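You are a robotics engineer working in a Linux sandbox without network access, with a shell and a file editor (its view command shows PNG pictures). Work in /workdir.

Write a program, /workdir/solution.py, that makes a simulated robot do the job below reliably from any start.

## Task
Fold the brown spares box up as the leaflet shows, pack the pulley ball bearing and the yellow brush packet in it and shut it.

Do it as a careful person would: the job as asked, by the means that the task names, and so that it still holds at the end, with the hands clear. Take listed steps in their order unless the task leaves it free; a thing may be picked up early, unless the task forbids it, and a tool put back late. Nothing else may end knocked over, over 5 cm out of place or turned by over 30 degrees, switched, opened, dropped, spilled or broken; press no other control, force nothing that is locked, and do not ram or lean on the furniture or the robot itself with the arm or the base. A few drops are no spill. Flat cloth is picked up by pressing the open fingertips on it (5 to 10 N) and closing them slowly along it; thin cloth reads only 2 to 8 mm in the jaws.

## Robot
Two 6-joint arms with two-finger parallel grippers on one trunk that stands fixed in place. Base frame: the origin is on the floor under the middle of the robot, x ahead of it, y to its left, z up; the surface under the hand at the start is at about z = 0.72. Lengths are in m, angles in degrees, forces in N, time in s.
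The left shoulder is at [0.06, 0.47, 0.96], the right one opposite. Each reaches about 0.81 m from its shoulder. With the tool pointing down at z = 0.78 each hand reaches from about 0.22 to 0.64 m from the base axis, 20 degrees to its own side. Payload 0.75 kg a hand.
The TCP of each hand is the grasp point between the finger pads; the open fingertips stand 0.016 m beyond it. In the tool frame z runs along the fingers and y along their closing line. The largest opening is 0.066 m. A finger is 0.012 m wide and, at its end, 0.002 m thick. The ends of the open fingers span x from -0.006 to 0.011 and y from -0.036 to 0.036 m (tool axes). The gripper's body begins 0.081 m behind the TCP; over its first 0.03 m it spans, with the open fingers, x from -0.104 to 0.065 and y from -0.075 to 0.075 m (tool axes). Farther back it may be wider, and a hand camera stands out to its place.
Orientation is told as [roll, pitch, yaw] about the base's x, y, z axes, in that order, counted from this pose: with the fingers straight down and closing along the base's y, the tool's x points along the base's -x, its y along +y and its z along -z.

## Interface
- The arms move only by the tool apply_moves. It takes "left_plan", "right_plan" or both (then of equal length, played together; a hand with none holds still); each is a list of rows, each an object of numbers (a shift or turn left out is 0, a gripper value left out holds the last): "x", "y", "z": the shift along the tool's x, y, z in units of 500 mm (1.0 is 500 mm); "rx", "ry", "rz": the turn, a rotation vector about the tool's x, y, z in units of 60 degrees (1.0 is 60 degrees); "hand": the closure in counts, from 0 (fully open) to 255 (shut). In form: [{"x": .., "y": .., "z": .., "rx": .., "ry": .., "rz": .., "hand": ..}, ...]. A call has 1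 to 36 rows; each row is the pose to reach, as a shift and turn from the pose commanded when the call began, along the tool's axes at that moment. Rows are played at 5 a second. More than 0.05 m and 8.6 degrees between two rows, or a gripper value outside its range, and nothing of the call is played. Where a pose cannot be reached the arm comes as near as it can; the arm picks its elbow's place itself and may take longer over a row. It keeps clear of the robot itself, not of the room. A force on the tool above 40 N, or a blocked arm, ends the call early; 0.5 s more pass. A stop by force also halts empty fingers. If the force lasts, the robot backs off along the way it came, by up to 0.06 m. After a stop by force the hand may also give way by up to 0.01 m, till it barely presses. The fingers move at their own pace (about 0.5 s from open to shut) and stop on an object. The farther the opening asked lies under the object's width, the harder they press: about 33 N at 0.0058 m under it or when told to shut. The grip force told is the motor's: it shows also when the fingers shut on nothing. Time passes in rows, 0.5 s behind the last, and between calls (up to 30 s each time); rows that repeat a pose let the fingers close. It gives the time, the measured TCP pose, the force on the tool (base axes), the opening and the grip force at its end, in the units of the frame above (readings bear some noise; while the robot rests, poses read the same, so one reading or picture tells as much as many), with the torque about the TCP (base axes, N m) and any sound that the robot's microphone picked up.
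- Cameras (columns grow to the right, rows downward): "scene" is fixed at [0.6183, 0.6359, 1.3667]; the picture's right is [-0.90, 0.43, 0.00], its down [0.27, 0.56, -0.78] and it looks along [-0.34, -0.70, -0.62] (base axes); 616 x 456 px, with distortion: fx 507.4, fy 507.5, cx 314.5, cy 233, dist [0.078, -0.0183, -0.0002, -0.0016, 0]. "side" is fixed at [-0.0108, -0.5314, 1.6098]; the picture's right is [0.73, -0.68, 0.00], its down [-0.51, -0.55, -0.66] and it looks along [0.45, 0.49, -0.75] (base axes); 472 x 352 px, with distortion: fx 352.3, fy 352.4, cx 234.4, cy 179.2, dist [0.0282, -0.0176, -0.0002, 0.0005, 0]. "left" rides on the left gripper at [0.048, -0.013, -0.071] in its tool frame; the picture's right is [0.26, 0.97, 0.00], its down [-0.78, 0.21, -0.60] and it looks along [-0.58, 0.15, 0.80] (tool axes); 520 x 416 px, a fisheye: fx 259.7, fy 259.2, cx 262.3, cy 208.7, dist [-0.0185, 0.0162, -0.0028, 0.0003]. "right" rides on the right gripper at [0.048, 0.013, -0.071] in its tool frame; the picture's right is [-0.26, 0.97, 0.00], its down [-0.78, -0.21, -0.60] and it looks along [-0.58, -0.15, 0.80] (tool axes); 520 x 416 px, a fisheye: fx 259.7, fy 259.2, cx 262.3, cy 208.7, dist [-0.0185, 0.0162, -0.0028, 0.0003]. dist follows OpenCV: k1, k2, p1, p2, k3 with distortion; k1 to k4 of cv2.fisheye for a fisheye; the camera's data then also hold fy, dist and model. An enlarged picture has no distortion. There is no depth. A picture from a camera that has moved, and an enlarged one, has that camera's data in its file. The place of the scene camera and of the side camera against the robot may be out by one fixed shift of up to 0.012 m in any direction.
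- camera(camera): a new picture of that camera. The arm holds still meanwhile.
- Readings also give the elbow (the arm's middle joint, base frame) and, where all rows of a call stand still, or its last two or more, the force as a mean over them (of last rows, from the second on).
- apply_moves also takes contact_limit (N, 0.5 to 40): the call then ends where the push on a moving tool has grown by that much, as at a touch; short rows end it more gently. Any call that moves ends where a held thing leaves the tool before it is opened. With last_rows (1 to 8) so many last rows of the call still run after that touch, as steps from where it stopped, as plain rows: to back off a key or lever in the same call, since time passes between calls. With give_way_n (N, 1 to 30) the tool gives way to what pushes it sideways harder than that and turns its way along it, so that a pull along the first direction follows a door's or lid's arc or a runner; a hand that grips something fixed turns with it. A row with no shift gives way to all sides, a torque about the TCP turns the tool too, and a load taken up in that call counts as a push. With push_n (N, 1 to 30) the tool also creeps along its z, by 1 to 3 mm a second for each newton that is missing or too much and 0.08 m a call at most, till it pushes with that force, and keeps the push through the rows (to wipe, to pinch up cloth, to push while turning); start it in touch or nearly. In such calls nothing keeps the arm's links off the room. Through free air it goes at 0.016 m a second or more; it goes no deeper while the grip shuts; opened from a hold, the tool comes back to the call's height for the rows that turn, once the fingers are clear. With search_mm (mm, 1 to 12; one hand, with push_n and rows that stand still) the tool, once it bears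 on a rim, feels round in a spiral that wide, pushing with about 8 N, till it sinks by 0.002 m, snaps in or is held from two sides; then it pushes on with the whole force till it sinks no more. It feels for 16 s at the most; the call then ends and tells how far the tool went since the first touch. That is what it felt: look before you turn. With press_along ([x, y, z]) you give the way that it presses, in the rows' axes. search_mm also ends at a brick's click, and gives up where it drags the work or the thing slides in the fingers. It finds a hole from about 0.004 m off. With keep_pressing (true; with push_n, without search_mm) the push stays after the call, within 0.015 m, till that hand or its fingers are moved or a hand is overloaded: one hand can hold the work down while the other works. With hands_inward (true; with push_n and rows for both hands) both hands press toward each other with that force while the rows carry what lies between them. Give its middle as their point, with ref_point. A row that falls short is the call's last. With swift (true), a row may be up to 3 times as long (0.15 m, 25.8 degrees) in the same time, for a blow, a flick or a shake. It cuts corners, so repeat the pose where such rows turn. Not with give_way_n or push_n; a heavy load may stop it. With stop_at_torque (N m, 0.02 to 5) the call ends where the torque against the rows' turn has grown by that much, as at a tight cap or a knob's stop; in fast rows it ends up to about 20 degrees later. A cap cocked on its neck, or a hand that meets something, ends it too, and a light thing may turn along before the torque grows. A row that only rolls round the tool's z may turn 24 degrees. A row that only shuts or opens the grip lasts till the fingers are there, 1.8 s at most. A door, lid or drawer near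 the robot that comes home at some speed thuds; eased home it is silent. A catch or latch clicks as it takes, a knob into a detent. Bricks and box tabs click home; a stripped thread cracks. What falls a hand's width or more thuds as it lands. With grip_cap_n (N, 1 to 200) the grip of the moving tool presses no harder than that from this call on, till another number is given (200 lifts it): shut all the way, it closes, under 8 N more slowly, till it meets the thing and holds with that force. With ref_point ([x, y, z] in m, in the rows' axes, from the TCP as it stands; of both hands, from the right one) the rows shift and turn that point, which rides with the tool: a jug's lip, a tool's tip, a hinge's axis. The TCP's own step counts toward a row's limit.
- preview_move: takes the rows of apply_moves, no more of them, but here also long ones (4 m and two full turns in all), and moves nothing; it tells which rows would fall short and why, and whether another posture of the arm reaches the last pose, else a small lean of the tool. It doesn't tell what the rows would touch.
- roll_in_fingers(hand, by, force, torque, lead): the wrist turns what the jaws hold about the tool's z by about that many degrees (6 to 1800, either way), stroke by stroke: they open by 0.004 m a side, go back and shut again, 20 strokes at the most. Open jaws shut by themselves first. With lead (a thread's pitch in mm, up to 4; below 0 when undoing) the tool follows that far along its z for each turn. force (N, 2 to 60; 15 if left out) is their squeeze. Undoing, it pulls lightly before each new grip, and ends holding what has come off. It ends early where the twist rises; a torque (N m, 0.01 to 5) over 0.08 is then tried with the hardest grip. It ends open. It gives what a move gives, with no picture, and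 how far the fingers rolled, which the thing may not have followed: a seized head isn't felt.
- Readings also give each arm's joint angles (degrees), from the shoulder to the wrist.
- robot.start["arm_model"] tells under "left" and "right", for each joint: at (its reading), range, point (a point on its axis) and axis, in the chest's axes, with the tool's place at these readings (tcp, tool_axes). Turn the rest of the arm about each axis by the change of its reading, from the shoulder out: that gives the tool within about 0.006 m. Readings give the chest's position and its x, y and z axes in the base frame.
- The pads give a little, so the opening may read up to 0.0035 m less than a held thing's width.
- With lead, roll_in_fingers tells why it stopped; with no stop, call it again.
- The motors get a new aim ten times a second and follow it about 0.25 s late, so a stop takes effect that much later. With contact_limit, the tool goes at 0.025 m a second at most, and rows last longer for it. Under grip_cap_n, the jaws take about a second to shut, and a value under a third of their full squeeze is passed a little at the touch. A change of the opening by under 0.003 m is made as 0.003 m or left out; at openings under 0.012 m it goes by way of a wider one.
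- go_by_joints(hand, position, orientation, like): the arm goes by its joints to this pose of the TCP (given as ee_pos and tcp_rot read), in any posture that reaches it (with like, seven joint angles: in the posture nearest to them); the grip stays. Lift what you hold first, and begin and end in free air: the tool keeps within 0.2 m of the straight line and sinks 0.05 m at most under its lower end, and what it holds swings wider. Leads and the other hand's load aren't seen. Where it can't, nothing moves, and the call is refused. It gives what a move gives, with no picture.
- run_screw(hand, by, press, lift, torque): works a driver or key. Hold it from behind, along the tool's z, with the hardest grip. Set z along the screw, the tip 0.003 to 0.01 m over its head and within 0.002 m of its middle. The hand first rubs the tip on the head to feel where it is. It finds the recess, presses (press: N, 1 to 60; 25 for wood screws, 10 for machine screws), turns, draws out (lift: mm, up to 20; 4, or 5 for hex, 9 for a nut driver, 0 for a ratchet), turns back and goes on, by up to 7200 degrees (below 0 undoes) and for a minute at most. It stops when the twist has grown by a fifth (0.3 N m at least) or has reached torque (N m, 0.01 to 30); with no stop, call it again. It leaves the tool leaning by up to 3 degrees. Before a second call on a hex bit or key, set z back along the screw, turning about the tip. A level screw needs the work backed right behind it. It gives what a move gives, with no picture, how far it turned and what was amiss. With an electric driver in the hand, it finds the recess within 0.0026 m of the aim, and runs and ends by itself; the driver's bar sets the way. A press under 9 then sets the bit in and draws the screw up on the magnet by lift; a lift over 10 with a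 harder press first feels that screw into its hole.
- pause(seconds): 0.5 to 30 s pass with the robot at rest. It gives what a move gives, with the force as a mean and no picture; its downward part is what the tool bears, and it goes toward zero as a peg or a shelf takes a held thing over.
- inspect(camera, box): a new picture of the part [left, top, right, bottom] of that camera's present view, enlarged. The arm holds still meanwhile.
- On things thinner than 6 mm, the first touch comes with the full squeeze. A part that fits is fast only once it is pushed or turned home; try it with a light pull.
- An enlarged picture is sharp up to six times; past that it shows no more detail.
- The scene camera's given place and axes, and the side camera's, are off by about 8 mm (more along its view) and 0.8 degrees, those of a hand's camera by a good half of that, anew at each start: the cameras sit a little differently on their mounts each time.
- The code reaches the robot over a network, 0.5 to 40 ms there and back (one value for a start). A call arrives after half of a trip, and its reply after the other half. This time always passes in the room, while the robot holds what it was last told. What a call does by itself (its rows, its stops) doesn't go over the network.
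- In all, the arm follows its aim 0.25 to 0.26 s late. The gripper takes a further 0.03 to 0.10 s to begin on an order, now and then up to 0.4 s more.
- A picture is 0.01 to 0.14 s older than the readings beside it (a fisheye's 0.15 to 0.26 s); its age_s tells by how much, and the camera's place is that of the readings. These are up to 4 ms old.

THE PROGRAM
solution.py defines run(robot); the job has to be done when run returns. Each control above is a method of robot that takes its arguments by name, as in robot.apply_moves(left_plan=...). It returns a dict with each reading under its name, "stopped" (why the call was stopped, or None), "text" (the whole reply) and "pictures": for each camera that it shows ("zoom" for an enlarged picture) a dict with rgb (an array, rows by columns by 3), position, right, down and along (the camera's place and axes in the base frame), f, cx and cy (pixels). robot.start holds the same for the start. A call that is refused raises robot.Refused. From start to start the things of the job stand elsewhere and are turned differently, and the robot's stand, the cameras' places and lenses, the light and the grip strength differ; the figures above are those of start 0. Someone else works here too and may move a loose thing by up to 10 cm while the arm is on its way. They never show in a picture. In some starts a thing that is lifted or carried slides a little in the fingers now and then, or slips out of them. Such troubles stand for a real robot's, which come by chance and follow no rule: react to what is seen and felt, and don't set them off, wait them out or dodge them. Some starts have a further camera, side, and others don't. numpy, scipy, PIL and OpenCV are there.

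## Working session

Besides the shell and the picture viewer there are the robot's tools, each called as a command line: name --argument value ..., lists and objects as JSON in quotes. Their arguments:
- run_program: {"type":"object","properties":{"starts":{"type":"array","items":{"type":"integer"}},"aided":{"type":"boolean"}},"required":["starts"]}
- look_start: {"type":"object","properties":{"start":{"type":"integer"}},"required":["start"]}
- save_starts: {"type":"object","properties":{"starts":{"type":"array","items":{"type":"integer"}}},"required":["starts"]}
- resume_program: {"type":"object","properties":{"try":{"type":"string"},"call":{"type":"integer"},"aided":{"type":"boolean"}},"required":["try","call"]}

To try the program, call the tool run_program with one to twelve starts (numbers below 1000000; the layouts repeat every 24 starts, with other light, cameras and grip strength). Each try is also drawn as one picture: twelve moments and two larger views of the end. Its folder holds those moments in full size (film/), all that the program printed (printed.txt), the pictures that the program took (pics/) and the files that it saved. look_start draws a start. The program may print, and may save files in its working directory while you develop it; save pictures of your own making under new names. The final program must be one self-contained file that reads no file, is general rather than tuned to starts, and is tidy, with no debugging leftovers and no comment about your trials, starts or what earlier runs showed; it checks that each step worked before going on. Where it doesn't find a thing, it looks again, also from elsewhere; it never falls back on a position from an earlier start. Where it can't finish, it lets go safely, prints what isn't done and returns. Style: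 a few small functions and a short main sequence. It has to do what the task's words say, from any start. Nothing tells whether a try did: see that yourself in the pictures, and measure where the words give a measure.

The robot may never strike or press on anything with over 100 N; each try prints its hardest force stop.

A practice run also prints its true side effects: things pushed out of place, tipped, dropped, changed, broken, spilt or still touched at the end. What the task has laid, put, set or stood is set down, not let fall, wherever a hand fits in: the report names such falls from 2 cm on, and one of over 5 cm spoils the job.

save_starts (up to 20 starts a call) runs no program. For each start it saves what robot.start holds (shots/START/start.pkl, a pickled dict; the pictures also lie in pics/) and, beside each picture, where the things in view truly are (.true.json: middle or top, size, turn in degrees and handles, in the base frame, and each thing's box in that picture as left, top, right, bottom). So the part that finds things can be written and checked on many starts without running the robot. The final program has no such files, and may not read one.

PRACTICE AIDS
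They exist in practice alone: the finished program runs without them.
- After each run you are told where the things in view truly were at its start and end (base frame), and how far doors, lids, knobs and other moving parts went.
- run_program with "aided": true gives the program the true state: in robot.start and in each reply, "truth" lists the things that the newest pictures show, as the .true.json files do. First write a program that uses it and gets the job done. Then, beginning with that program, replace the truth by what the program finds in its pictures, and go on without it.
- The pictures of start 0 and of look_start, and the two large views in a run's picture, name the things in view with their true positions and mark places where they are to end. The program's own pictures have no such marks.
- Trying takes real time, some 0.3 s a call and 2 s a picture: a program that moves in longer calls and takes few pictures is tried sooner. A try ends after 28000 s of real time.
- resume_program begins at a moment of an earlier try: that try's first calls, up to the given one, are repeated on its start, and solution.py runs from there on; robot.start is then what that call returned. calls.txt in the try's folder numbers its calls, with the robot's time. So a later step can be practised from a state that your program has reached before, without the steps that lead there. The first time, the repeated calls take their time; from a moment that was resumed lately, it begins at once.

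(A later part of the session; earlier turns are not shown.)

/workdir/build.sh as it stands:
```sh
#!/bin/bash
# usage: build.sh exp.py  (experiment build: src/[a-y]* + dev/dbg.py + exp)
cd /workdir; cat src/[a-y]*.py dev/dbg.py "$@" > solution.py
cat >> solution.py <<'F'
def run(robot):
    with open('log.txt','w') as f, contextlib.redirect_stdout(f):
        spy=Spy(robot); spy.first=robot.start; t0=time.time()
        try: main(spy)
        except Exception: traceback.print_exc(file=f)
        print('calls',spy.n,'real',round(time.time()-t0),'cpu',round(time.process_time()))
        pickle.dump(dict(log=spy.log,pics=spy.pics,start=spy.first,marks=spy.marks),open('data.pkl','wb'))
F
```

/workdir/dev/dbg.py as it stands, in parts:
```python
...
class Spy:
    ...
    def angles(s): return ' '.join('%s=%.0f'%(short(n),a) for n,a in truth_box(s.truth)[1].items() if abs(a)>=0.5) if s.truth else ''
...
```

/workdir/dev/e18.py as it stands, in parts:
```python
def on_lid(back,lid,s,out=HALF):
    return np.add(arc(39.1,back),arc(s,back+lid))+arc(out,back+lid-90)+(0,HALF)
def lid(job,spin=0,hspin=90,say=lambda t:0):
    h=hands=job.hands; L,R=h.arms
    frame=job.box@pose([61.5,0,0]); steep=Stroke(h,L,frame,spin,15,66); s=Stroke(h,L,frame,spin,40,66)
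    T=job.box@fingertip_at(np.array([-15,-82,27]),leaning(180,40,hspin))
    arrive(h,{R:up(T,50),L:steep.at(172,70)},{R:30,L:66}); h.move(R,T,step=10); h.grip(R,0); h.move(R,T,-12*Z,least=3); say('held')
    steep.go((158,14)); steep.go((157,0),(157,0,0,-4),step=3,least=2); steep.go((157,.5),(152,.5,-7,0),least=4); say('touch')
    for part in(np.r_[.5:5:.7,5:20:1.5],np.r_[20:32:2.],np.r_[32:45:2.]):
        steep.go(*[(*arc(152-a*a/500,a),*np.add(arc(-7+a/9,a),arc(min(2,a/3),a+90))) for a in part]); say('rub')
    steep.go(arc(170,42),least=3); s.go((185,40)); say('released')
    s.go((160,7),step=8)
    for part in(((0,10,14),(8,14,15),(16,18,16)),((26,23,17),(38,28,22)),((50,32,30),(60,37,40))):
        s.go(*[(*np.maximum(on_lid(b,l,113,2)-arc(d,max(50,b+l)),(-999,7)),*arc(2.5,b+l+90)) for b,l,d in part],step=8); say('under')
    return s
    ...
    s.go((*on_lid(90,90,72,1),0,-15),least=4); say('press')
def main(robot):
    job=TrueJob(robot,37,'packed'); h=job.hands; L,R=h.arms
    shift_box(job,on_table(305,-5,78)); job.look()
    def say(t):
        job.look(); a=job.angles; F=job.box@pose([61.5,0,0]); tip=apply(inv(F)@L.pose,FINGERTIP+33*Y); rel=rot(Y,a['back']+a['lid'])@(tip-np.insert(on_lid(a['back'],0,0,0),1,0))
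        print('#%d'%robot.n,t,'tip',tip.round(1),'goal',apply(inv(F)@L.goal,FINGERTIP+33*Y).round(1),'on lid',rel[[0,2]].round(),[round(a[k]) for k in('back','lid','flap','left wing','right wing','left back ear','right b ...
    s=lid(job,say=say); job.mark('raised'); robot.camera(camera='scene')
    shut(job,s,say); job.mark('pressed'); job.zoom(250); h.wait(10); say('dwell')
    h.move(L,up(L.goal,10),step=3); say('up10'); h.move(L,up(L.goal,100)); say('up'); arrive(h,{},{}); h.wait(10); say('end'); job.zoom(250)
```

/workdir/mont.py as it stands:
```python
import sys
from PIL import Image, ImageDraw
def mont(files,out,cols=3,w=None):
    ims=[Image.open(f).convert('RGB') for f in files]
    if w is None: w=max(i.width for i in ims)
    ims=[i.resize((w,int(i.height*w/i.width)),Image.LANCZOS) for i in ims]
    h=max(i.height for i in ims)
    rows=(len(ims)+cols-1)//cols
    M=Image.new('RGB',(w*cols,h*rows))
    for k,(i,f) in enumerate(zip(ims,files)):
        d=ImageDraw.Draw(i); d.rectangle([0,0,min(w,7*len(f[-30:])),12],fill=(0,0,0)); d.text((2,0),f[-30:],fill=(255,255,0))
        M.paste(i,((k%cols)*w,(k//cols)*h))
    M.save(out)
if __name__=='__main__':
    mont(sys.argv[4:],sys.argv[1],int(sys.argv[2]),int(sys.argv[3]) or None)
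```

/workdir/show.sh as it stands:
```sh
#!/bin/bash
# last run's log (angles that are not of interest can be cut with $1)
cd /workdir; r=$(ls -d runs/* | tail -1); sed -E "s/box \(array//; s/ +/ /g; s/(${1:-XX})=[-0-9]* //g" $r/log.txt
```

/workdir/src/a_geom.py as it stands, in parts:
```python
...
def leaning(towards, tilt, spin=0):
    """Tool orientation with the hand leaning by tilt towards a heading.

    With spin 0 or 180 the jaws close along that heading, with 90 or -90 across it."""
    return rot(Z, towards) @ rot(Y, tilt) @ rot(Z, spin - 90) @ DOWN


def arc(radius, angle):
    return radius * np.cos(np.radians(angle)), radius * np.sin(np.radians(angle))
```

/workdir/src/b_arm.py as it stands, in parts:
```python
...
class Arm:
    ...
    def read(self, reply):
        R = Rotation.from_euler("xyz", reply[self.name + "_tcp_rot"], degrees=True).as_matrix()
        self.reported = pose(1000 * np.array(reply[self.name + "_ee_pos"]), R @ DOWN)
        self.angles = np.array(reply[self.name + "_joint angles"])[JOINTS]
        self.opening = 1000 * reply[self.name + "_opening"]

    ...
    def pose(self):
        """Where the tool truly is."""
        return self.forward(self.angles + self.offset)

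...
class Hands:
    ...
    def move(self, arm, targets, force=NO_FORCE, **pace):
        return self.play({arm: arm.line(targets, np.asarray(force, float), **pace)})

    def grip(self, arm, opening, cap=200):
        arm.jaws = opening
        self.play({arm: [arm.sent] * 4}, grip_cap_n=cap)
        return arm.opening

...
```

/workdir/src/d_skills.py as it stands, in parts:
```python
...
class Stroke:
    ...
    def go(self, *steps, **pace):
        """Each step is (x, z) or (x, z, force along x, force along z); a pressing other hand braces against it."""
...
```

resume_program --try "037_start3" --call 491 --aided true

```text
start 3: the program ran to its end; ended at 1097 s after 42 calls; force stops 0; side effects: none; picture: runs/040_start3/film.png
truly, at the start (base frame, m): brown spares box middle [0.324, -0.033, 0.721], turned -92.0 degrees; pulley ball bearing middle [0.393, 0.183, 0.731], turned 169.0 degrees; brown spares box inside top [0.325, -0.033, 0.723], turned -92.0 degrees; yellow brush packet middle [0.416, -0.233, 0.731], turned -55.0 degrees; brown spares box right back ear middle [0.401, -0.136, 0.721], turned to 0.0 degrees (shut 90.0, open 0.0); brown spares box right side middle [0.32, -0.134, 0.721], turned to 0.0 degrees (shut 90.0, open 0.0); brown spares box right lid wing middle [0.48, -0.129, 0.721], turned to 0.0 degrees (shut 90.0, open 0.0); brown spares box left side middle [0.327, 0.068, 0.721], turned to 0.0 degrees (shut 90.0, open 0.0); brown spares box right front ear middle [0.238, -0.131, 0.721], turned to -0.0 degrees (shut 90.0, open 0.0); brown spares box left back ear middle [0.407, 0.065, 0.721], turned to 0.0 degrees (shut 90.0, open 0.0); brown spares box back wall middle [0.405, -0.035, 0.721],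 turned to -0.0 degrees (shut 90.0, open 0.0); brown spares box left front ear middle [0.244, 0.071, 0.721], turned to -0.0 degrees (shut 90.0, open 0.0); brown spares box lid middle [0.481, -0.038, 0.721], turned to -0.0 degrees (shut 90.0, open 0.0); brown spares box left lid wing middle [0.486, 0.053, 0.721], turned to 0.0 degrees (shut 90.0, open 0.0); brown spares box front wall middle [0.242, -0.03, 0.721], turned to -0.0 degrees (shut 90.0, open 0.0); brown spares box wall top middle [0.219, -0.03, 0.721], turned to -0.0 degrees (shut 90.0, open 0.0)
truly, at the end (base frame, m): brown spares box middle [0.313, -0.017, 0.721], turned -10.0 degrees; pulley ball bearing middle [0.283, -0.008, 0.734], turned 159.0 degrees; brown spares box inside top [0.314, -0.015, 0.723], turned -10.0 degrees; yellow brush packet middle [0.343, -0.025, 0.734], turned -103.0 degrees; brown spares box lid flap middle [0.325, 0.048, 0.846], turned to 102.7 degrees (shut 90.0, open 0.0); brown spares box lid middle [0.328, 0.07, 0.795], turned to 71.4 degrees (shut 90.0, open 0.0); leaflet middle [0.635, -0.406, 0.853], turned -93.0 degrees; brown spares box left lid wing middle [0.253, 0.069, 0.796], turned to 99.8 degrees (shut 90.0, open 0.0); brown spares box wall top middle [0.303, -0.074, 0.761], turned to 80.4 degrees (shut 90.0, open 0.0); brown spares box right lid wing middle [0.4, 0.043, 0.796], turned to 98.6 degrees (shut 90.0, open 0.0); brown spares box front wall middle [0.303, -0.078, 0.741], turned to 89.3 degrees (shut 90.0, open 0.0); brown spares box inner wall middle [0.304, -0.071, 0.742], turned to 98.4 degrees (shut 90.0, open 0.0); brown spares box back wall middle [0.327, 0.061, 0.73], turned to 27.2 degrees (shut 90.0, open 0.0); brown spares box left front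 ear middle [0.246, -0.064, 0.742], turned to 89.5 degrees (shut 90.0, open 0.0); brown spares box left back ear middle [0.263, 0.046, 0.741], turned to 103.6 degrees (shut 90.0, open 0.0); brown spares box right side middle [0.394, -0.031, 0.741], turned to 88.4 degrees (shut 90.0, open 0.0)
truly, parts that move: brown spares box right back ear turns from 90 (shut) to 0 (open) degrees: 0 at the start, 0 to 172 on the way, 104.1 at the end; brown spares box right side turns from 90 (shut) to 0 (open) degrees: 0 at the start, 0 to 90.1 on the way, 88.4 at the end; brown spares box right lid wing turns from 90 (shut) to 0 (open) degrees: 0 at the start, 0 to 119 on the way, 98.6 at the end; brown spares box left side turns from 90 (shut) to 0 (open) degrees: 0 at the start, 0 to 89 on the way, 88.2 at the end; brown spares box right front ear turns from 90 (shut) to 0 (open) degrees: -0 at the start, -0 to 89.5 on the way, 89.5 at the end; brown spares box left back ear turns from 90 (shut) to 0 (open) degrees: 0 at the start, 0 to 172 on the way, 103.6 at the end; brown spares box back wall turns from 90 (shut) to 0 (open) degrees: -0 at the start, -0 to 43.4 on the way, 27.2 at the end; brown spares box left front ear turns from 90 (shut) to 0 (open) degrees: -0 at the start, -0 to 89.5 on the way, 89.5 at the end
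```

```bash
cd /workdir; ./show.sh 'LBE|RBE|LFE|RFE|front|rim|inner' | tail -n +7
```

```text
#509 released tip [188.9 -3. 39.5] goal [186.8 -3. 40. ] on lid [154. 11.] [0, 10, 102, 100, 98, 87, 90, 90] [-0. -2. 3.] [307.5 -7.2 80.2] 0
#511 under tip [120.9 -0.7 62.6] goal [123.9 -1.9 61.6] on lid [99. -5.] [9, 28, 102, 100, 98, 87, 90, 90] [ 1. 1. -7.] [307.5 -7.2 80.2] 0
#512 under tip [ 68.9 0.1 109.7] goal [ 71.4 -1. 107.9] on lid [98. -3.] [24, 48, 102, 100, 98, 87, 90, 90] [ 2. 0. -7.] [307.5 -7.2 80.2] 0
#513 under tip [ 10.9 5.4 106.5] goal [ 14.4 0. 108.1] on lid [92. -3.] [24, 83, 102, 100, 98, 87, 90, 90] [7. 8. 2.] [307.5 -7.2 80.2] 0
MARK raised call 513
#515 shut tip [-14.2 5.1 105.7] goal [-10. 0.5 105.7] on lid [94. -2.] [35, 86, 102, 100, 100, 125, 127, 90] [10. 7. 4.] [307.5 -7.2 80.2] 0
#516 shut tip [-33.6 5.6 97.8] goal [-30.1 0.8 99. ] on lid [93. -2.] [43, 90, 102, 110, 118, 145, 136, 90] [10. 7. 4.] [307.5 -7.2 80.2] 0
#517 shut tip [-47.2 7.7 86.3] goal [-44.9 1.1 89.9] on lid [95. -2.] [43, 101, 102, 112, 119, 155, 148, 90] [11. 7. 2.] [307.5 -7.2 80.2] 0
#520 holder off tip [-47.3 8.1 85.9] goal [-42.8 0.4 89.9] on lid [95. -4.] [43, 102, 102, 111, 119, 155, 148, 90] [8. 6. 2.] [306.5 -9.2 80.2] 0
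#521 shut tip [-56. 8.2 72.5] goal [-54. 0.6 78.2] on lid [95. -4.] [43, 112, 102, 110, 117, 163, 160, 90] [11. 7. 2.] [306.5 -9.2 80.2] 0
#522 shut tip [-62. 8.7 60.9] goal [-61. 0.8 67.1] on lid [96. -4.] [43, 119, 102, 108, 107, 170, 171, 90] [13. 10. 3.] [306.5 -9.2 80.2] 0
#523 shut tip [-64.4 8.4 53.9] goal [-64.4 0.8 58.7] on lid [96. -3.] [43, 123, 102, 105, 108, 172, 172, 89] [11. 8. 4.] [306.5 -9.2 80.2] 0
#524 shut tip [-64.2 8.3 53.3] goal [-62. 3.7 51.3] on lid [96. -3.] [43, 123, 102, 105, 107, 172, 172, 89] [14. 11. 13.] [308.5 -14.2 80.2] 0
#525 shut tip [-66.1 8.6 53.2] goal [-61.7 5.1 42.6] on lid [98. 2.] [43, 121, 105, 104, 106, 172, 172, 88] [13. 10. 23.] [309.5 -16.2 80.2] 0
#526 press tip [-69.7 8.5 53.9] goal [-61.7 5. 41.6] on lid [101. 10.] [43, 116, 111, 103, 105, 172, 172, 88] [ 6. 6. 31.] [309.5 -16.2 80.2] 0
MARK pressed call 526
zoom back=43 lid=116 flap=111 LS=88 LW=103 RS=88 RW=105 [309.5 -16.2 80.2]
#528 dwell tip [-69.8 8.2 53.5] goal [-61.9 6. 41.6] on lid [101. 11.] [43, 116, 116, 103, 105, 172, 172, 88] [ 5. 4. 28.] [310.5 -16.2 80.2] 0
#529 up10 tip [-64.8 8.4 53.9] goal [-61.9 6. 51.6] on lid [97. 2.] [43, 120, 104, 103, 104, 172, 172, 88] [-7. -5. -4.] [310.5 -16.2 80.2] 0
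#530 up tip [-61.1 6.6 151.1] goal [-60.7 5.2 151.6] on lid [149. 30.] [43, 71, 103, 100, 99, 172, 104, 88] [-1. 0. -6.] [309.5 -17.2 80.2] 0
#532 end tip [323.4 8. 252.7] goal [323.7 10.1 250.6] on lid [ 188. -320.] [27, 71, 103, 100, 99, 104, 104, 88] [-1. -6. -0.] [309.5 -17.2 80.2] 0
zoom back=27 lid=71 flap=103 LS=88 LW=100 RS=88 RW=99 [309.5 -17.2 80.2]
calls 533 real 125 cpu 2
```

```bash
cd /workdir; python3 - <<'E'
s=open('dev/e18.py').read()
a=s.index("    for part in(((0,10,14)"); b=s.index("def main")
s=s[:a]+'''    for part in(((0,10),(8,11),(20,14)),((36,20),(51,28)),((64,36),(75,45))):
        s.go(*[(*np.maximum(on_lid(b,l,113,2)-arc(15,max(50,b+l)),(-999,7)),*np.add(arc(2.5,b+l+90),arc(1.5,b+l))) for b,l in part],step=8); say('under')
    s.go(*[on_lid(b,l,98,2) for b,l in((60,35),(45,26))],on_lid(30,16,98,8),step=10); say('rest')
    return s
def shut(job,s,say=lambda t:0):
    h=hands=job.hands; L,R=h.arms; b0,l0=job.angles.get('back',38),job.angles.get('lid',19)
    s.go(on_lid(b0,l0,98,10),on_lid(b0,l0,62,10),on_lid(b0,l0,62,2),step=8); say('seated')
    for b,l,t in((55,l0+5,40),(70,l0+12,40),(82,42,35),(88,50,30)):
        s.R=leaning(0,t,0 if s.finger>0 else 180); s.go((*on_lid(b,l,64,2),*np.add(arc(5,b+l+90),arc(3,b+l))),step=6); say('shut')
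    T=R.goal; h.move(R,T,least=2); h.grip(R,24); h.move(R,[T@pose([0,0,-25]),T@pose([0,0,-70])],step=10); say('holder off')
    for b,l,t in((89,62,25),(89,72,20),(89,78,15),(90,84,15),(90,90,15)):
        s.R=leaning(0,t,0 if s.finger>0 else 180); s.go((*on_lid(b,l,64,2),*arc(7,b+l+90)),step=4); say('shut')
    s.go((*on_lid(90,90,64,1),0,-15),least=4); say('press')
'''+s[b:]
open('dev/e18.py','w').write(s)
E
./build.sh dev/common.py dev/e18.py
```

```text
(no output)
```

resume_program --try "037_start3" --call 491 --aided true

```text
start 3: the program ran to its end; ended at 1107 s after 45 calls; force stops 0; side effects: none; picture: runs/041_start3/film.png
truly, at the start (base frame, m): brown spares box middle [0.324, -0.033, 0.721], turned -92.0 degrees; pulley ball bearing middle [0.393, 0.183, 0.731], turned 169.0 degrees; brown spares box inside top [0.325, -0.033, 0.723], turned -92.0 degrees; yellow brush packet middle [0.416, -0.233, 0.731], turned -55.0 degrees; brown spares box right back ear middle [0.401, -0.136, 0.721], turned to 0.0 degrees (shut 90.0, open 0.0); brown spares box right side middle [0.32, -0.134, 0.721], turned to 0.0 degrees (shut 90.0, open 0.0); brown spares box right lid wing middle [0.48, -0.129, 0.721], turned to 0.0 degrees (shut 90.0, open 0.0); brown spares box left side middle [0.327, 0.068, 0.721], turned to 0.0 degrees (shut 90.0, open 0.0); brown spares box right front ear middle [0.238, -0.131, 0.721], turned to -0.0 degrees (shut 90.0, open 0.0); brown spares box left back ear middle [0.407, 0.065, 0.721], turned to 0.0 degrees (shut 90.0, open 0.0); brown spares box back wall middle [0.405, -0.035, 0.721], turned to -0.0 degrees (shut 90.0, open 0.0); brown spares box left front ear middle [0.244, 0.071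, 0.721], turned to -0.0 degrees (shut 90.0, open 0.0); brown spares box lid middle [0.481, -0.038, 0.721], turned to -0.0 degrees (shut 90.0, open 0.0); brown spares box left lid wing middle [0.486, 0.053, 0.721], turned to 0.0 degrees (shut 90.0, open 0.0); brown spares box front wall middle [0.242, -0.03, 0.721], turned to -0.0 degrees (shut 90.0, open 0.0); brown spares box wall top middle [0.219, -0.03, 0.721], turned to -0.0 degrees (shut 90.0, open 0.0)
truly, at the end (base frame, m): brown spares box middle [0.314, -0.018, 0.721], turned -11.0 degrees; pulley ball bearing middle [0.281, -0.009, 0.734], turned 158.0 degrees; brown spares box inside top [0.314, -0.016, 0.723], turned -11.0 degrees; yellow brush packet middle [0.347, -0.021, 0.734], turned -102.0 degrees; brown spares box lid flap middle [0.324, 0.032, 0.874], turned to 28.8 degrees (shut 90.0, open 0.0); brown spares box lid middle [0.328, 0.054, 0.807], turned to 51.6 degrees (shut 90.0, open 0.0); leaflet middle [0.635, -0.406, 0.853], turned -93.0 degrees; brown spares box wall top middle [0.302, -0.075, 0.761], turned to 80.5 degrees (shut 90.0, open 0.0); brown spares box left lid wing middle [0.252, 0.055, 0.806], turned to 99.7 degrees (shut 90.0, open 0.0); brown spares box front wall middle [0.302, -0.079, 0.741], turned to 89.3 degrees (shut 90.0, open 0.0); brown spares box right lid wing middle [0.399, 0.025, 0.807], turned to 98.3 degrees (shut 90.0, open 0.0); brown spares box inner wall middle [0.303, -0.072, 0.742], turned to 98.3 degrees (shut 90.0, open 0.0); brown spares box back wall middle [0.328, 0.054, 0.737], turned to 51.0 degrees (shut 90.0, open 0.0); brown spares box left front ear middle [0.246, -0.064, 0.741], turned to 89.5 degrees (shut 90.0, open 0.0); brown spares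 box left back ear middle [0.267, 0.051, 0.741], turned to 88.3 degrees (shut 90.0, open 0.0); brown spares box right side middle [0.394, -0.034, 0.741], turned to 90.1 degrees (shut 90.0, open 0.0)
truly, parts that move: brown spares box right back ear turns from 90 (shut) to 0 (open) degrees: 0 at the start, 0 to 97 on the way, 89.5 at the end; brown spares box right side turns from 90 (shut) to 0 (open) degrees: 0 at the start, 0 to 90.2 on the way, 90.1 at the end; brown spares box right lid wing turns from 90 (shut) to 0 (open) degrees: 0 at the start, 0 to 98.3 on the way, 98.3 at the end; brown spares box left side turns from 90 (shut) to 0 (open) degrees: 0 at the start, 0 to 89 on the way, 88.9 at the end; brown spares box right front ear turns from 90 (shut) to 0 (open) degrees: -0 at the start, -0 to -0 on the way, -0 at the end; brown spares box left back ear turns from 90 (shut) to 0 (open) degrees: 0 at the start, 0 to 95.4 on the way, 88.3 at the end; brown spares box back wall turns from 90 (shut) to 0 (open) degrees: -0 at the start, -0 to 91 on the way, 51 at the end; brown spares box left front ear turns from 90 (shut) to 0 (open) degrees: -0 at the start, -0 to 89.5 on the way, 89.5 at the end
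```

```bash
cd /workdir; ./show.sh 'LBE|RBE|LFE|RFE|front|rim|inner' | tail -n +7
```

```text
#509 released tip [188.2 -4.1 39.5] goal [185.8 -3.1 40. ] on lid [153. 11.] [0, 10, 103, 100, 98, 87, 90, 90] [-0. -3. 2.] [307.5 -6.2 79.2] 0
#511 under tip [122.1 -3.4 67. ] goal [122.7 -2. 64.9] on lid [102. -4.] [10, 28, 102, 100, 98, 87, 90, 90] [-0. 1. -8.] [307.5 -6.2 79.2] 0
#512 under tip [ 41.8 0.1 131.8] goal [ 46. -0.7 127.7] on lid [105. -3.] [42, 42, 102, 100, 98, 87, 90, 90] [ 3. 5. -4.] [307.5 -6.2 79.2] 0
#513 under tip [-42.9 6.9 125.6] goal [-36.4 0.7 125.1] on lid [99. -2.] [79, 42, 102, 100, 98, 87, 90, 90] [8. 8. 2.] [307.5 -6.2 79.2] 0
#514 rest tip [109.2 -2.2 85.2] goal [108.5 -1.8 86. ] on lid [ 94. -29.] [35, 21, 102, 100, 98, 88, 90, 90] [-0. -2. 3.] [307.5 -6.2 79.2] 0
MARK raised call 514
#516 seated tip [70.8 -1.5 73.2] goal [69.6 -1.1 73.8] on lid [63. -4.] [35, 21, 102, 100, 98, 88, 90, 90] [ 0. 0. -6.] [307.5 -6.2 79.2] 0
#517 shut tip [ 22.9 5.7 103.1] goal [35.3 -0.5 96.4] on lid [67. -3.] [62, 27, 102, 100, 98, 88, 90, 90] [ 0. 1. -8.] [307.5 -6.2 79.2] 0
#518 shut tip [-13. 12.2 105.3] goal [ 1.8 0.1 101.1] on lid [69. -3.] [77, 34, 102, 100, 98, 88, 90, 90] [6. 8. 4.] [307.5 -6.2 79.2] 0
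#519 shut tip [-40.6 13.8 95.7] goal [-27.9 0.6 94.4] on lid [68. -2.] [91, 37, 102, 100, 98, 90, 90, 90] [9. 8. 2.] [307.5 -6.2 79.2] 0
#520 shut tip [-50.3 14.2 90.3] goal [-43.3 2.1 84.9] on lid [70. -1.] [91, 45, 103, 100, 98, 90, 94, 90] [21. 14. 14.] [308.5 -7.2 79.2] 0
#523 holder off tip [-50.6 14.1 87.3] goal [-36.8 0.3 84.9] on lid [68. -2.] [91, 48, 83, 100, 98, 95, 97, 90] [6. 5. 4.] [305.5 -13.2 79.2] 0
#524 shut tip [-54.1 14.3 70.1] goal [-46.3 0.4 73.4] on lid [61. -2.] [91, 62, 84, 100, 98, 94, 97, 90] [9. 8. 4.] [305.5 -13.2 79.2] 0
#525 shut tip [-55.1 12.6 58.3] goal [-51.1 0.5 63.3] on lid [57. -2.] [91, 73, 85, 100, 98, 94, 97, 90] [ 9. 10. 6.] [305.5 -13.2 79.2] 0
#526 shut tip [-55.8 13.4 57.5] goal [-51.6 2.9 56.9] on lid [58. -1.] [91, 73, 84, 100, 98, 94, 97, 90] [13. 11. 13.] [307.5 -15.2 79.2] 0
#527 shut tip [-56.8 13.1 47.7] goal [-52. 4.3 49.3] on lid [57. -1.] [91, 83, 45, 100, 98, 90, 97, 90] [10. 9. 10.] [308.5 -17.2 79.2] 0
#528 shut tip [-57.6 12.5 45. ] goal [-52.6 4.3 42.6] on lid [57. -2.] [91, 87, 16, 100, 98, 90, 97, 90] [ 5. 5. 16.] [308.5 -17.2 79.2] 0
#529 press tip [-57. 13.4 44.1] goal [-51.8 5.5 41.6] on lid [57. -1.] [91, 87, 11, 100, 98, 90, 97, 90] [ 2. 4. 23.] [309.5 -18.2 79.2] 0
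MARK pressed call 529
zoom back=91 lid=87 flap=10 LS=89 LW=100 RS=90 RW=98 [309.5 -18.2 79.2]
#531 dwell tip [-57.1 12.8 43.2] goal [-51.8 5.5 41.6] on lid [57. -1.] [91, 88, -7, 100, 98, 90, 97, 90] [ 3. 4. 23.] [309.5 -18.2 79.2] 0
#532 up10 tip [-53.9 10. 51.8] goal [-52. 6.5 51.6] on lid [58. -2.] [86, 85, 22, 100, 98, 89, 97, 90] [-0. 1. -6.] [310.5 -18.2 79.2] 0
#533 up tip [-51.9 7.9 150.6] goal [-52. 6.5 151.6] on lid [ 89. -86.] [85, 76, 27, 100, 98, 89, 90, 90] [-1. 0. -5.] [310.5 -18.2 79.2] 0
#535 end tip [325.8 17.8 252.4] goal [324.2 18. 250.6] on lid [ 150. -342.] [51, 52, 29, 100, 98, 88, 90, 90] [-1. -5. -1.] [310.5 -18.2 79.2] 0
zoom back=51 lid=52 flap=29 LS=89 LW=100 RS=90 RW=98 [310.5 -18.2 79.2]
calls 536 real 146 cpu 3
```

```bash
cd /workdir; python3 - <<'E'
s=open('dev/e18.py').read()
a=s.index("    for b,l,t in((55,l0+5"); b=s.index("    s.go((*on_lid(90,90,64,1)")
s=s[:a]+'''    for b,l,t in((55,l0+5,40),(68,l0+11,40),(78,36,35)):
        s.R=leaning(0,t,0 if s.finger>0 else 180); s.go((*on_lid(b,l,64,2),*arc(2.5,b+l+90)),step=6); say('shut')
    T=R.goal; h.move(R,T,least=2); h.grip(R,24); h.move(R,[T@pose([0,0,-25]),T@pose([0,0,-70])],step=10); say('holder off')
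    for b,l,t in((84,45,30),(88,54,30),(89,63,25),(89,72,20),(89,78,15),(90,84,15),(90,90,15)):
        s.R=leaning(0,t,0 if s.finger>0 else 180); s.go((*on_lid(b,l,64,2),-2,-4),step=4); say('shut')
'''+s[b:]
open('dev/e18.py','w').write(s)
E
./build.sh dev/common.py dev/e18.py; sed -i "s/    job=TrueJob(robot,37,'packed'); h=job.hands; L,R=h.arms/    job=TrueJob(robot,41,'raised'); h=job.hands; L,R=h.arms/; /^    shift_box(job,on_table(305,-5,78)); job.look()/d; s/    s=lid(job,say=say); job.mark('raised'); robot.camera(camera='scene')/    s=Stroke(h,L,job.box@pose([61.5,0,0]),0,40,66)/" solution.py; tail -22 solution.py | head -14
```

```text
    s.go(on_lid(b0,l0,98,10),on_lid(b0,l0,62,10),on_lid(b0,l0,62,2),step=8); say('seated')
    for b,l,t in((55,l0+5,40),(68,l0+11,40),(78,36,35)):
        s.R=leaning(0,t,0 if s.finger>0 else 180); s.go((*on_lid(b,l,64,2),*arc(2.5,b+l+90)),step=6); say('shut')
    T=R.goal; h.move(R,T,least=2); h.grip(R,24); h.move(R,[T@pose([0,0,-25]),T@pose([0,0,-70])],step=10); say('holder off')
    for b,l,t in((84,45,30),(88,54,30),(89,63,25),(89,72,20),(89,78,15),(90,84,15),(90,90,15)):
        s.R=leaning(0,t,0 if s.finger>0 else 180); s.go((*on_lid(b,l,64,2),-2,-4),step=4); say('shut')
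    s.go((*on_lid(90,90,64,1),0,-15),least=4); say('press')
def main(robot):
    job=TrueJob(robot,41,'raised'); h=job.hands; L,R=h.arms
    def say(t):
        job.look(); a=job.angles; F=job.box@pose([61.5,0,0]); tip=apply(inv(F)@L.pose,FINGERTIP+33*Y); rel=rot(Y,a['back']+a['lid'])@(tip-np.insert(on_lid(a['back'],0,0,0),1,0))
        print('#%d'%robot.n,t,'tip',tip.round(1),'goal',apply(inv(F)@L.goal,FINGERTIP+33*Y).round(1),'on lid',rel[[0,2]].round(),[round(a[k]) for k in('back','lid','flap','left wing','right wing','left back ear','right back ear','right side')],(F[:3,:3].T@robot.last['left_force']).round(),xyh(job.box),robot.truth['brown spares box']['tilt'])
    s=Stroke(h,L,job.box@pose([61.5,0,0]),0,40,66)
    shut(job,s,say); job.mark('pressed'); job.zoom(250); h.wait(10); say('dwell')
```

resume_program --try "041_start3" --call 514 --aided true

```text
start 3: the program ran to its end; ended at 1108 s after 22 calls; force stops 0; side effects: none; picture: runs/042_start3/film.png
truly, at the start (base frame, m): brown spares box middle [0.324, -0.033, 0.721], turned -92.0 degrees; pulley ball bearing middle [0.393, 0.183, 0.731], turned 169.0 degrees; brown spares box inside top [0.325, -0.033, 0.723], turned -92.0 degrees; yellow brush packet middle [0.416, -0.233, 0.731], turned -55.0 degrees; brown spares box right back ear middle [0.401, -0.136, 0.721], turned to 0.0 degrees (shut 90.0, open 0.0); brown spares box right side middle [0.32, -0.134, 0.721], turned to 0.0 degrees (shut 90.0, open 0.0); brown spares box right lid wing middle [0.48, -0.129, 0.721], turned to 0.0 degrees (shut 90.0, open 0.0); brown spares box left side middle [0.327, 0.068, 0.721], turned to 0.0 degrees (shut 90.0, open 0.0); brown spares box right front ear middle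 [0.238, -0.131, 0.721], turned to -0.0 degrees (shut 90.0, open 0.0); brown spares box left back ear middle [0.407, 0.065, 0.721], turned to 0.0 degrees (shut 90.0, open 0.0); brown spares box back wall middle [0.405, -0.035, 0.721], turned to -0.0 degrees (shut 90.0, open 0.0); brown spares box left front ear middle [0.244, 0.071, 0.721], turned to -0.0 degrees (shut 90.0, open 0.0); brown spares box lid middle [0.481, -0.038, 0.721], turned to -0.0 degrees (shut 90.0, open 0.0); brown spares box left lid wing middle [0.486, 0.053, 0.721], turned to 0.0 degrees (shut 90.0, open 0.0); brown spares box front wall middle [0.242, -0.03, 0.721], turned to -0.0 degrees (shut 90.0, open 0.0); brown spares box wall top middle [0.219, -0.03, 0.721], turned to -0.0 degrees (shut 90.0, open 0.0)
truly, at the end (base frame, m): brown spares box middle [0.311, -0.013, 0.721], turned -12.0 degrees; pulley ball bearing middle [0.279, -0.002, 0.734], turned 157.0 degrees; brown spares box inside top [0.311, -0.012, 0.723], turned -12.0 degrees; yellow brush packet middle [0.345, -0.015, 0.734], turned -103.0 degrees; brown spares box lid middle [0.325, 0.053, 0.806], turned to 56.0 degrees (shut 90.0, open 0.0); leaflet middle [0.635, -0.406, 0.853], turned -93.0 degrees; brown spares box lid flap middle [0.318, 0.023, 0.852], turned to 102.6 degrees (shut 90.0, open 0.0); brown spares box left lid wing middle [0.249, 0.055, 0.804], turned to 99.7 degrees (shut 90.0, open 0.0); brown spares box wall top middle [0.299, -0.071, 0.761], turned to 80.4 degrees (shut 90.0, open 0.0); brown spares box front wall middle [0.298, -0.074, 0.741], turned to 89.3 degrees (shut 90.0, open 0.0); brown spares box right lid wing middle [0.395, 0.023, 0.804], turned to 98.3 degrees (shut 90.0, open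 0.0); brown spares box inner wall middle [0.299, -0.067, 0.742], turned to 98.4 degrees (shut 90.0, open 0.0); brown spares box back wall middle [0.326, 0.059, 0.737], turned to 52.2 degrees (shut 90.0, open 0.0); brown spares box left back ear middle [0.265, 0.057, 0.741], turned to 88.0 degrees (shut 90.0, open 0.0); brown spares box left front ear middle [0.242, -0.059, 0.741], turned to 89.5 degrees (shut 90.0, open 0.0); brown spares box right back ear middle [0.381, 0.031, 0.741], turned to 89.2 degrees (shut 90.0, open 0.0)
truly, parts that move: brown spares box right back ear turns from 90 (shut) to 0 (open) degrees: 0 at the start, 0 to 90 on the way, 89.2 at the end; brown spares box right side turns from 90 (shut) to 0 (open) degrees: 0 at the start, 0 to 90.2 on the way, 90.2 at the end; brown spares box right lid wing turns from 90 (shut) to 0 (open) degrees: 0 at the start, 0 to 98.3 on the way, 98.3 at the end; brown spares box left side turns from 90 (shut) to 0 (open) degrees: 0 at the start, 0 to 89.5 on the way, 89.5 at the end; brown spares box right front ear turns from 90 (shut) to 0 (open) degrees: -0 at the start, -0 to 89.5 on the way, 89.5 at the end; brown spares box left back ear turns from 90 (shut) to 0 (open) degrees: 0 at the start, 0 to 90.1 on the way, 88 at the end; brown spares box back wall turns from 90 (shut) to 0 (open) degrees: -0 at the start, -0 to 90.7 on the way, 52.2 at the end; brown spares box left front ear turns from 90 (shut) to 0 (open) degrees: -0 at the start, -0 to 89.5 on the way, 89.5 at the end
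```

```bash
cd /workdir; ./show.sh 'LBE|RBE|LFE|RFE|front|rim|inner'
```

```text
#515 seated tip [69.6 -1.7 73.2] goal [68.8 0. 73.8] on lid [62. -3.] [35, 21, 102, 100, 98, 88, 90, 90] [-1. -3. -6.] [307.5 -6.2 79.2] 0
#516 shut tip [30. 3.3 97.9] goal [34.5 0. 96.4] on lid [64. -3.] [58, 26, 102, 100, 98, 88, 90, 90] [ 0. 0. -7.] [307.5 -6.2 79.2] 0
#517 shut tip [ 1.6 4.7 100. ] goal [ 5.6 0. 101.1] on lid [62. -3.] [71, 31, 102, 100, 98, 88, 90, 90] [7. 9. 3.] [307.5 -6.2 79.2] 0
#518 shut tip [-18.3 4.6 97.6] goal [-16.1 0. 99. ] on lid [62. -2.] [81, 34, 102, 100, 98, 89, 90, 90] [9. 8. 3.] [307.5 -6.2 79.2] 0
#521 holder off tip [-18.1 6.2 97.7] goal [-14.1 1.2 99. ] on lid [62. -2.] [81, 34, 102, 100, 98, 89, 90, 90] [7. 6. 1.] [307.5 -8.2 78.2] 0
#522 shut tip [-34.6 7.2 86.8] goal [-32.7 0.9 91.4] on lid [57. -2.] [91, 38, 102, 100, 98, 90, 90, 90] [9. 9. 2.] [307.5 -8.2 78.2] 0
#523 shut tip [-44.2 6.6 77.6] goal [-43.9 1.1 81.5] on lid [57. -2.] [91, 51, 102, 100, 98, 90, 90, 90] [10. 8. 3.] [307.5 -10.2 78.2] 0
#524 shut tip [-49.4 6.5 67.8] goal [-49. 1.4 72.4] on lid [56. -2.] [91, 62, 102, 100, 98, 90, 90, 90] [10. 6. 3.] [307.5 -12.2 78.2] 0
#525 shut tip [-54. 7.1 59.6] goal [-53.3 1.3 63.3] on lid [57. -2.] [91, 72, 102, 100, 98, 90, 90, 90] [11. 9. 3.] [307.5 -12.2 78.2] 0
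#526 shut tip [-55.8 6.7 53. ] goal [-55.4 1.3 56.9] on lid [57. -1.] [91, 78, 102, 100, 98, 90, 90, 90] [12. 11. 4.] [307.5 -12.2 78.2] 0
#527 shut tip [-57.9 6.6 45.8] goal [-56.6 1.4 49.3] on lid [58. -2.] [91, 86, 102, 100, 98, 90, 90, 90] [11. 8. 5.] [307.5 -13.2 78.2] 0
#528 shut tip [-59.1 6.5 39.9] goal [-57.1 1.4 42.6] on lid [59. -2.] [91, 92, 102, 100, 98, 90, 90, 90] [12. 9. 5.] [307.5 -13.2 78.2] 0
#529 press tip [-60.3 5.9 38.1] goal [-57.2 1.4 41.6] on lid [60. -1.] [91, 93, 103, 100, 98, 90, 90, 90] [ 4. 4. 16.] [307.5 -13.2 78.2] 0
MARK pressed call 529
zoom back=91 lid=93 flap=103 LS=90 LW=100 RS=90 RW=98 [307.5 -13.2 78.2]
#531 dwell tip [-60.2 6. 37.6] goal [-57.2 1.4 41.6] on lid [60. -1.] [91, 94, 106, 100, 98, 90, 90, 90] [ 1. 3. 16.] [307.5 -13.2 78.2] 0
#532 up10 tip [-59. 2.6 51.4] goal [-58.1 1.2 51.6] on lid [62. -2.] [86, 85, 103, 100, 98, 90, 90, 90] [-1. -3. -6.] [307.5 -12.2 78.2] 0
#533 up tip [-57.6 2.4 150.1] goal [-57.1 1.4 151.6] on lid [114. -50.] [86, 56, 103, 100, 98, 90, 89, 90] [-2. 0. -6.] [307.5 -13.2 78.2] 0
#535 end tip [319.8 21.1 253.9] goal [319.6 20.8 250.6] on lid [ 118. -350.] [52, 56, 103, 100, 98, 88, 89, 90] [-2. -5. -1.] [307.5 -13.2 78.2] 0
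zoom back=52 lid=56 flap=103 LS=90 LW=100 RS=90 RW=98 [307.5 -13.2 78.2]
calls 536 real 69 cpu 1
```

```bash
cd /workdir; ls pics old runs/003*/pics runs/001*/pics runs/002*/pics 2>/dev/null | head -80; ls /tmp/*.png
```

```text
old:
bot.py
core.py
e1.py
e2.py
e3.py
off.py
vision.py

pics:

runs/003_start1/pics:
000_left.json
000_left.png
000_right.json
000_right.png
000_scene.json
000_scene.png
000_side.json
000_side.png
001_zoom.json
001_zoom.png
002_zoom.json
002_zoom.png
003_zoom.json
003_zoom.png
004_zoom.json
004_zoom.png
005_zoom.json
005_zoom.png
/tmp/m.png
/tmp/m2.png
```

View /workdir/runs/042_start3/film.png

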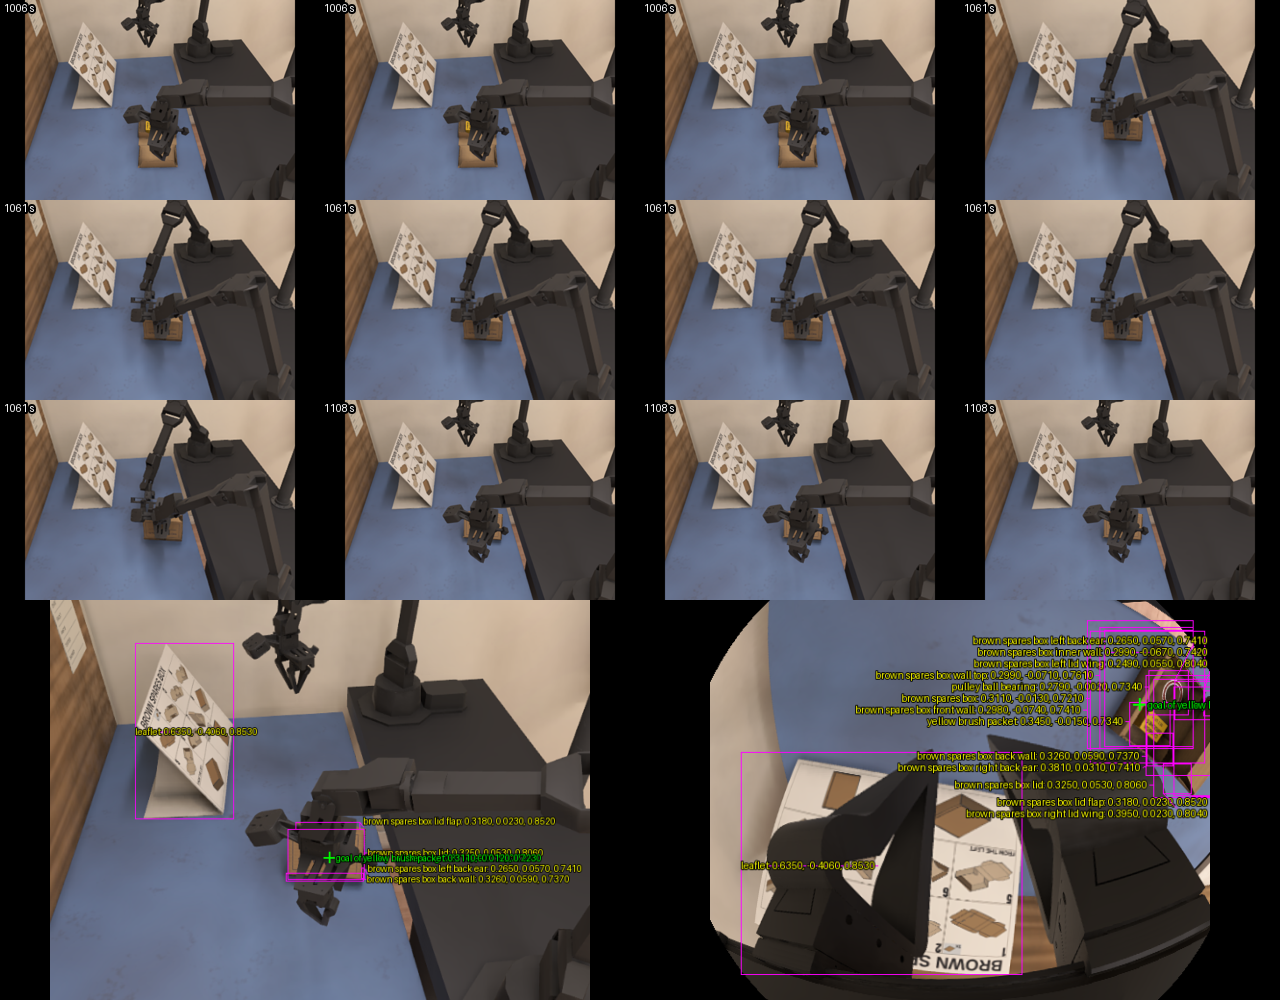

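```bash
cd /workdir; python3 mont.py /tmp/m.png 2 800 runs/003_start1/pics/00[2-5]_zoom.png
```

```text
(no output)
```

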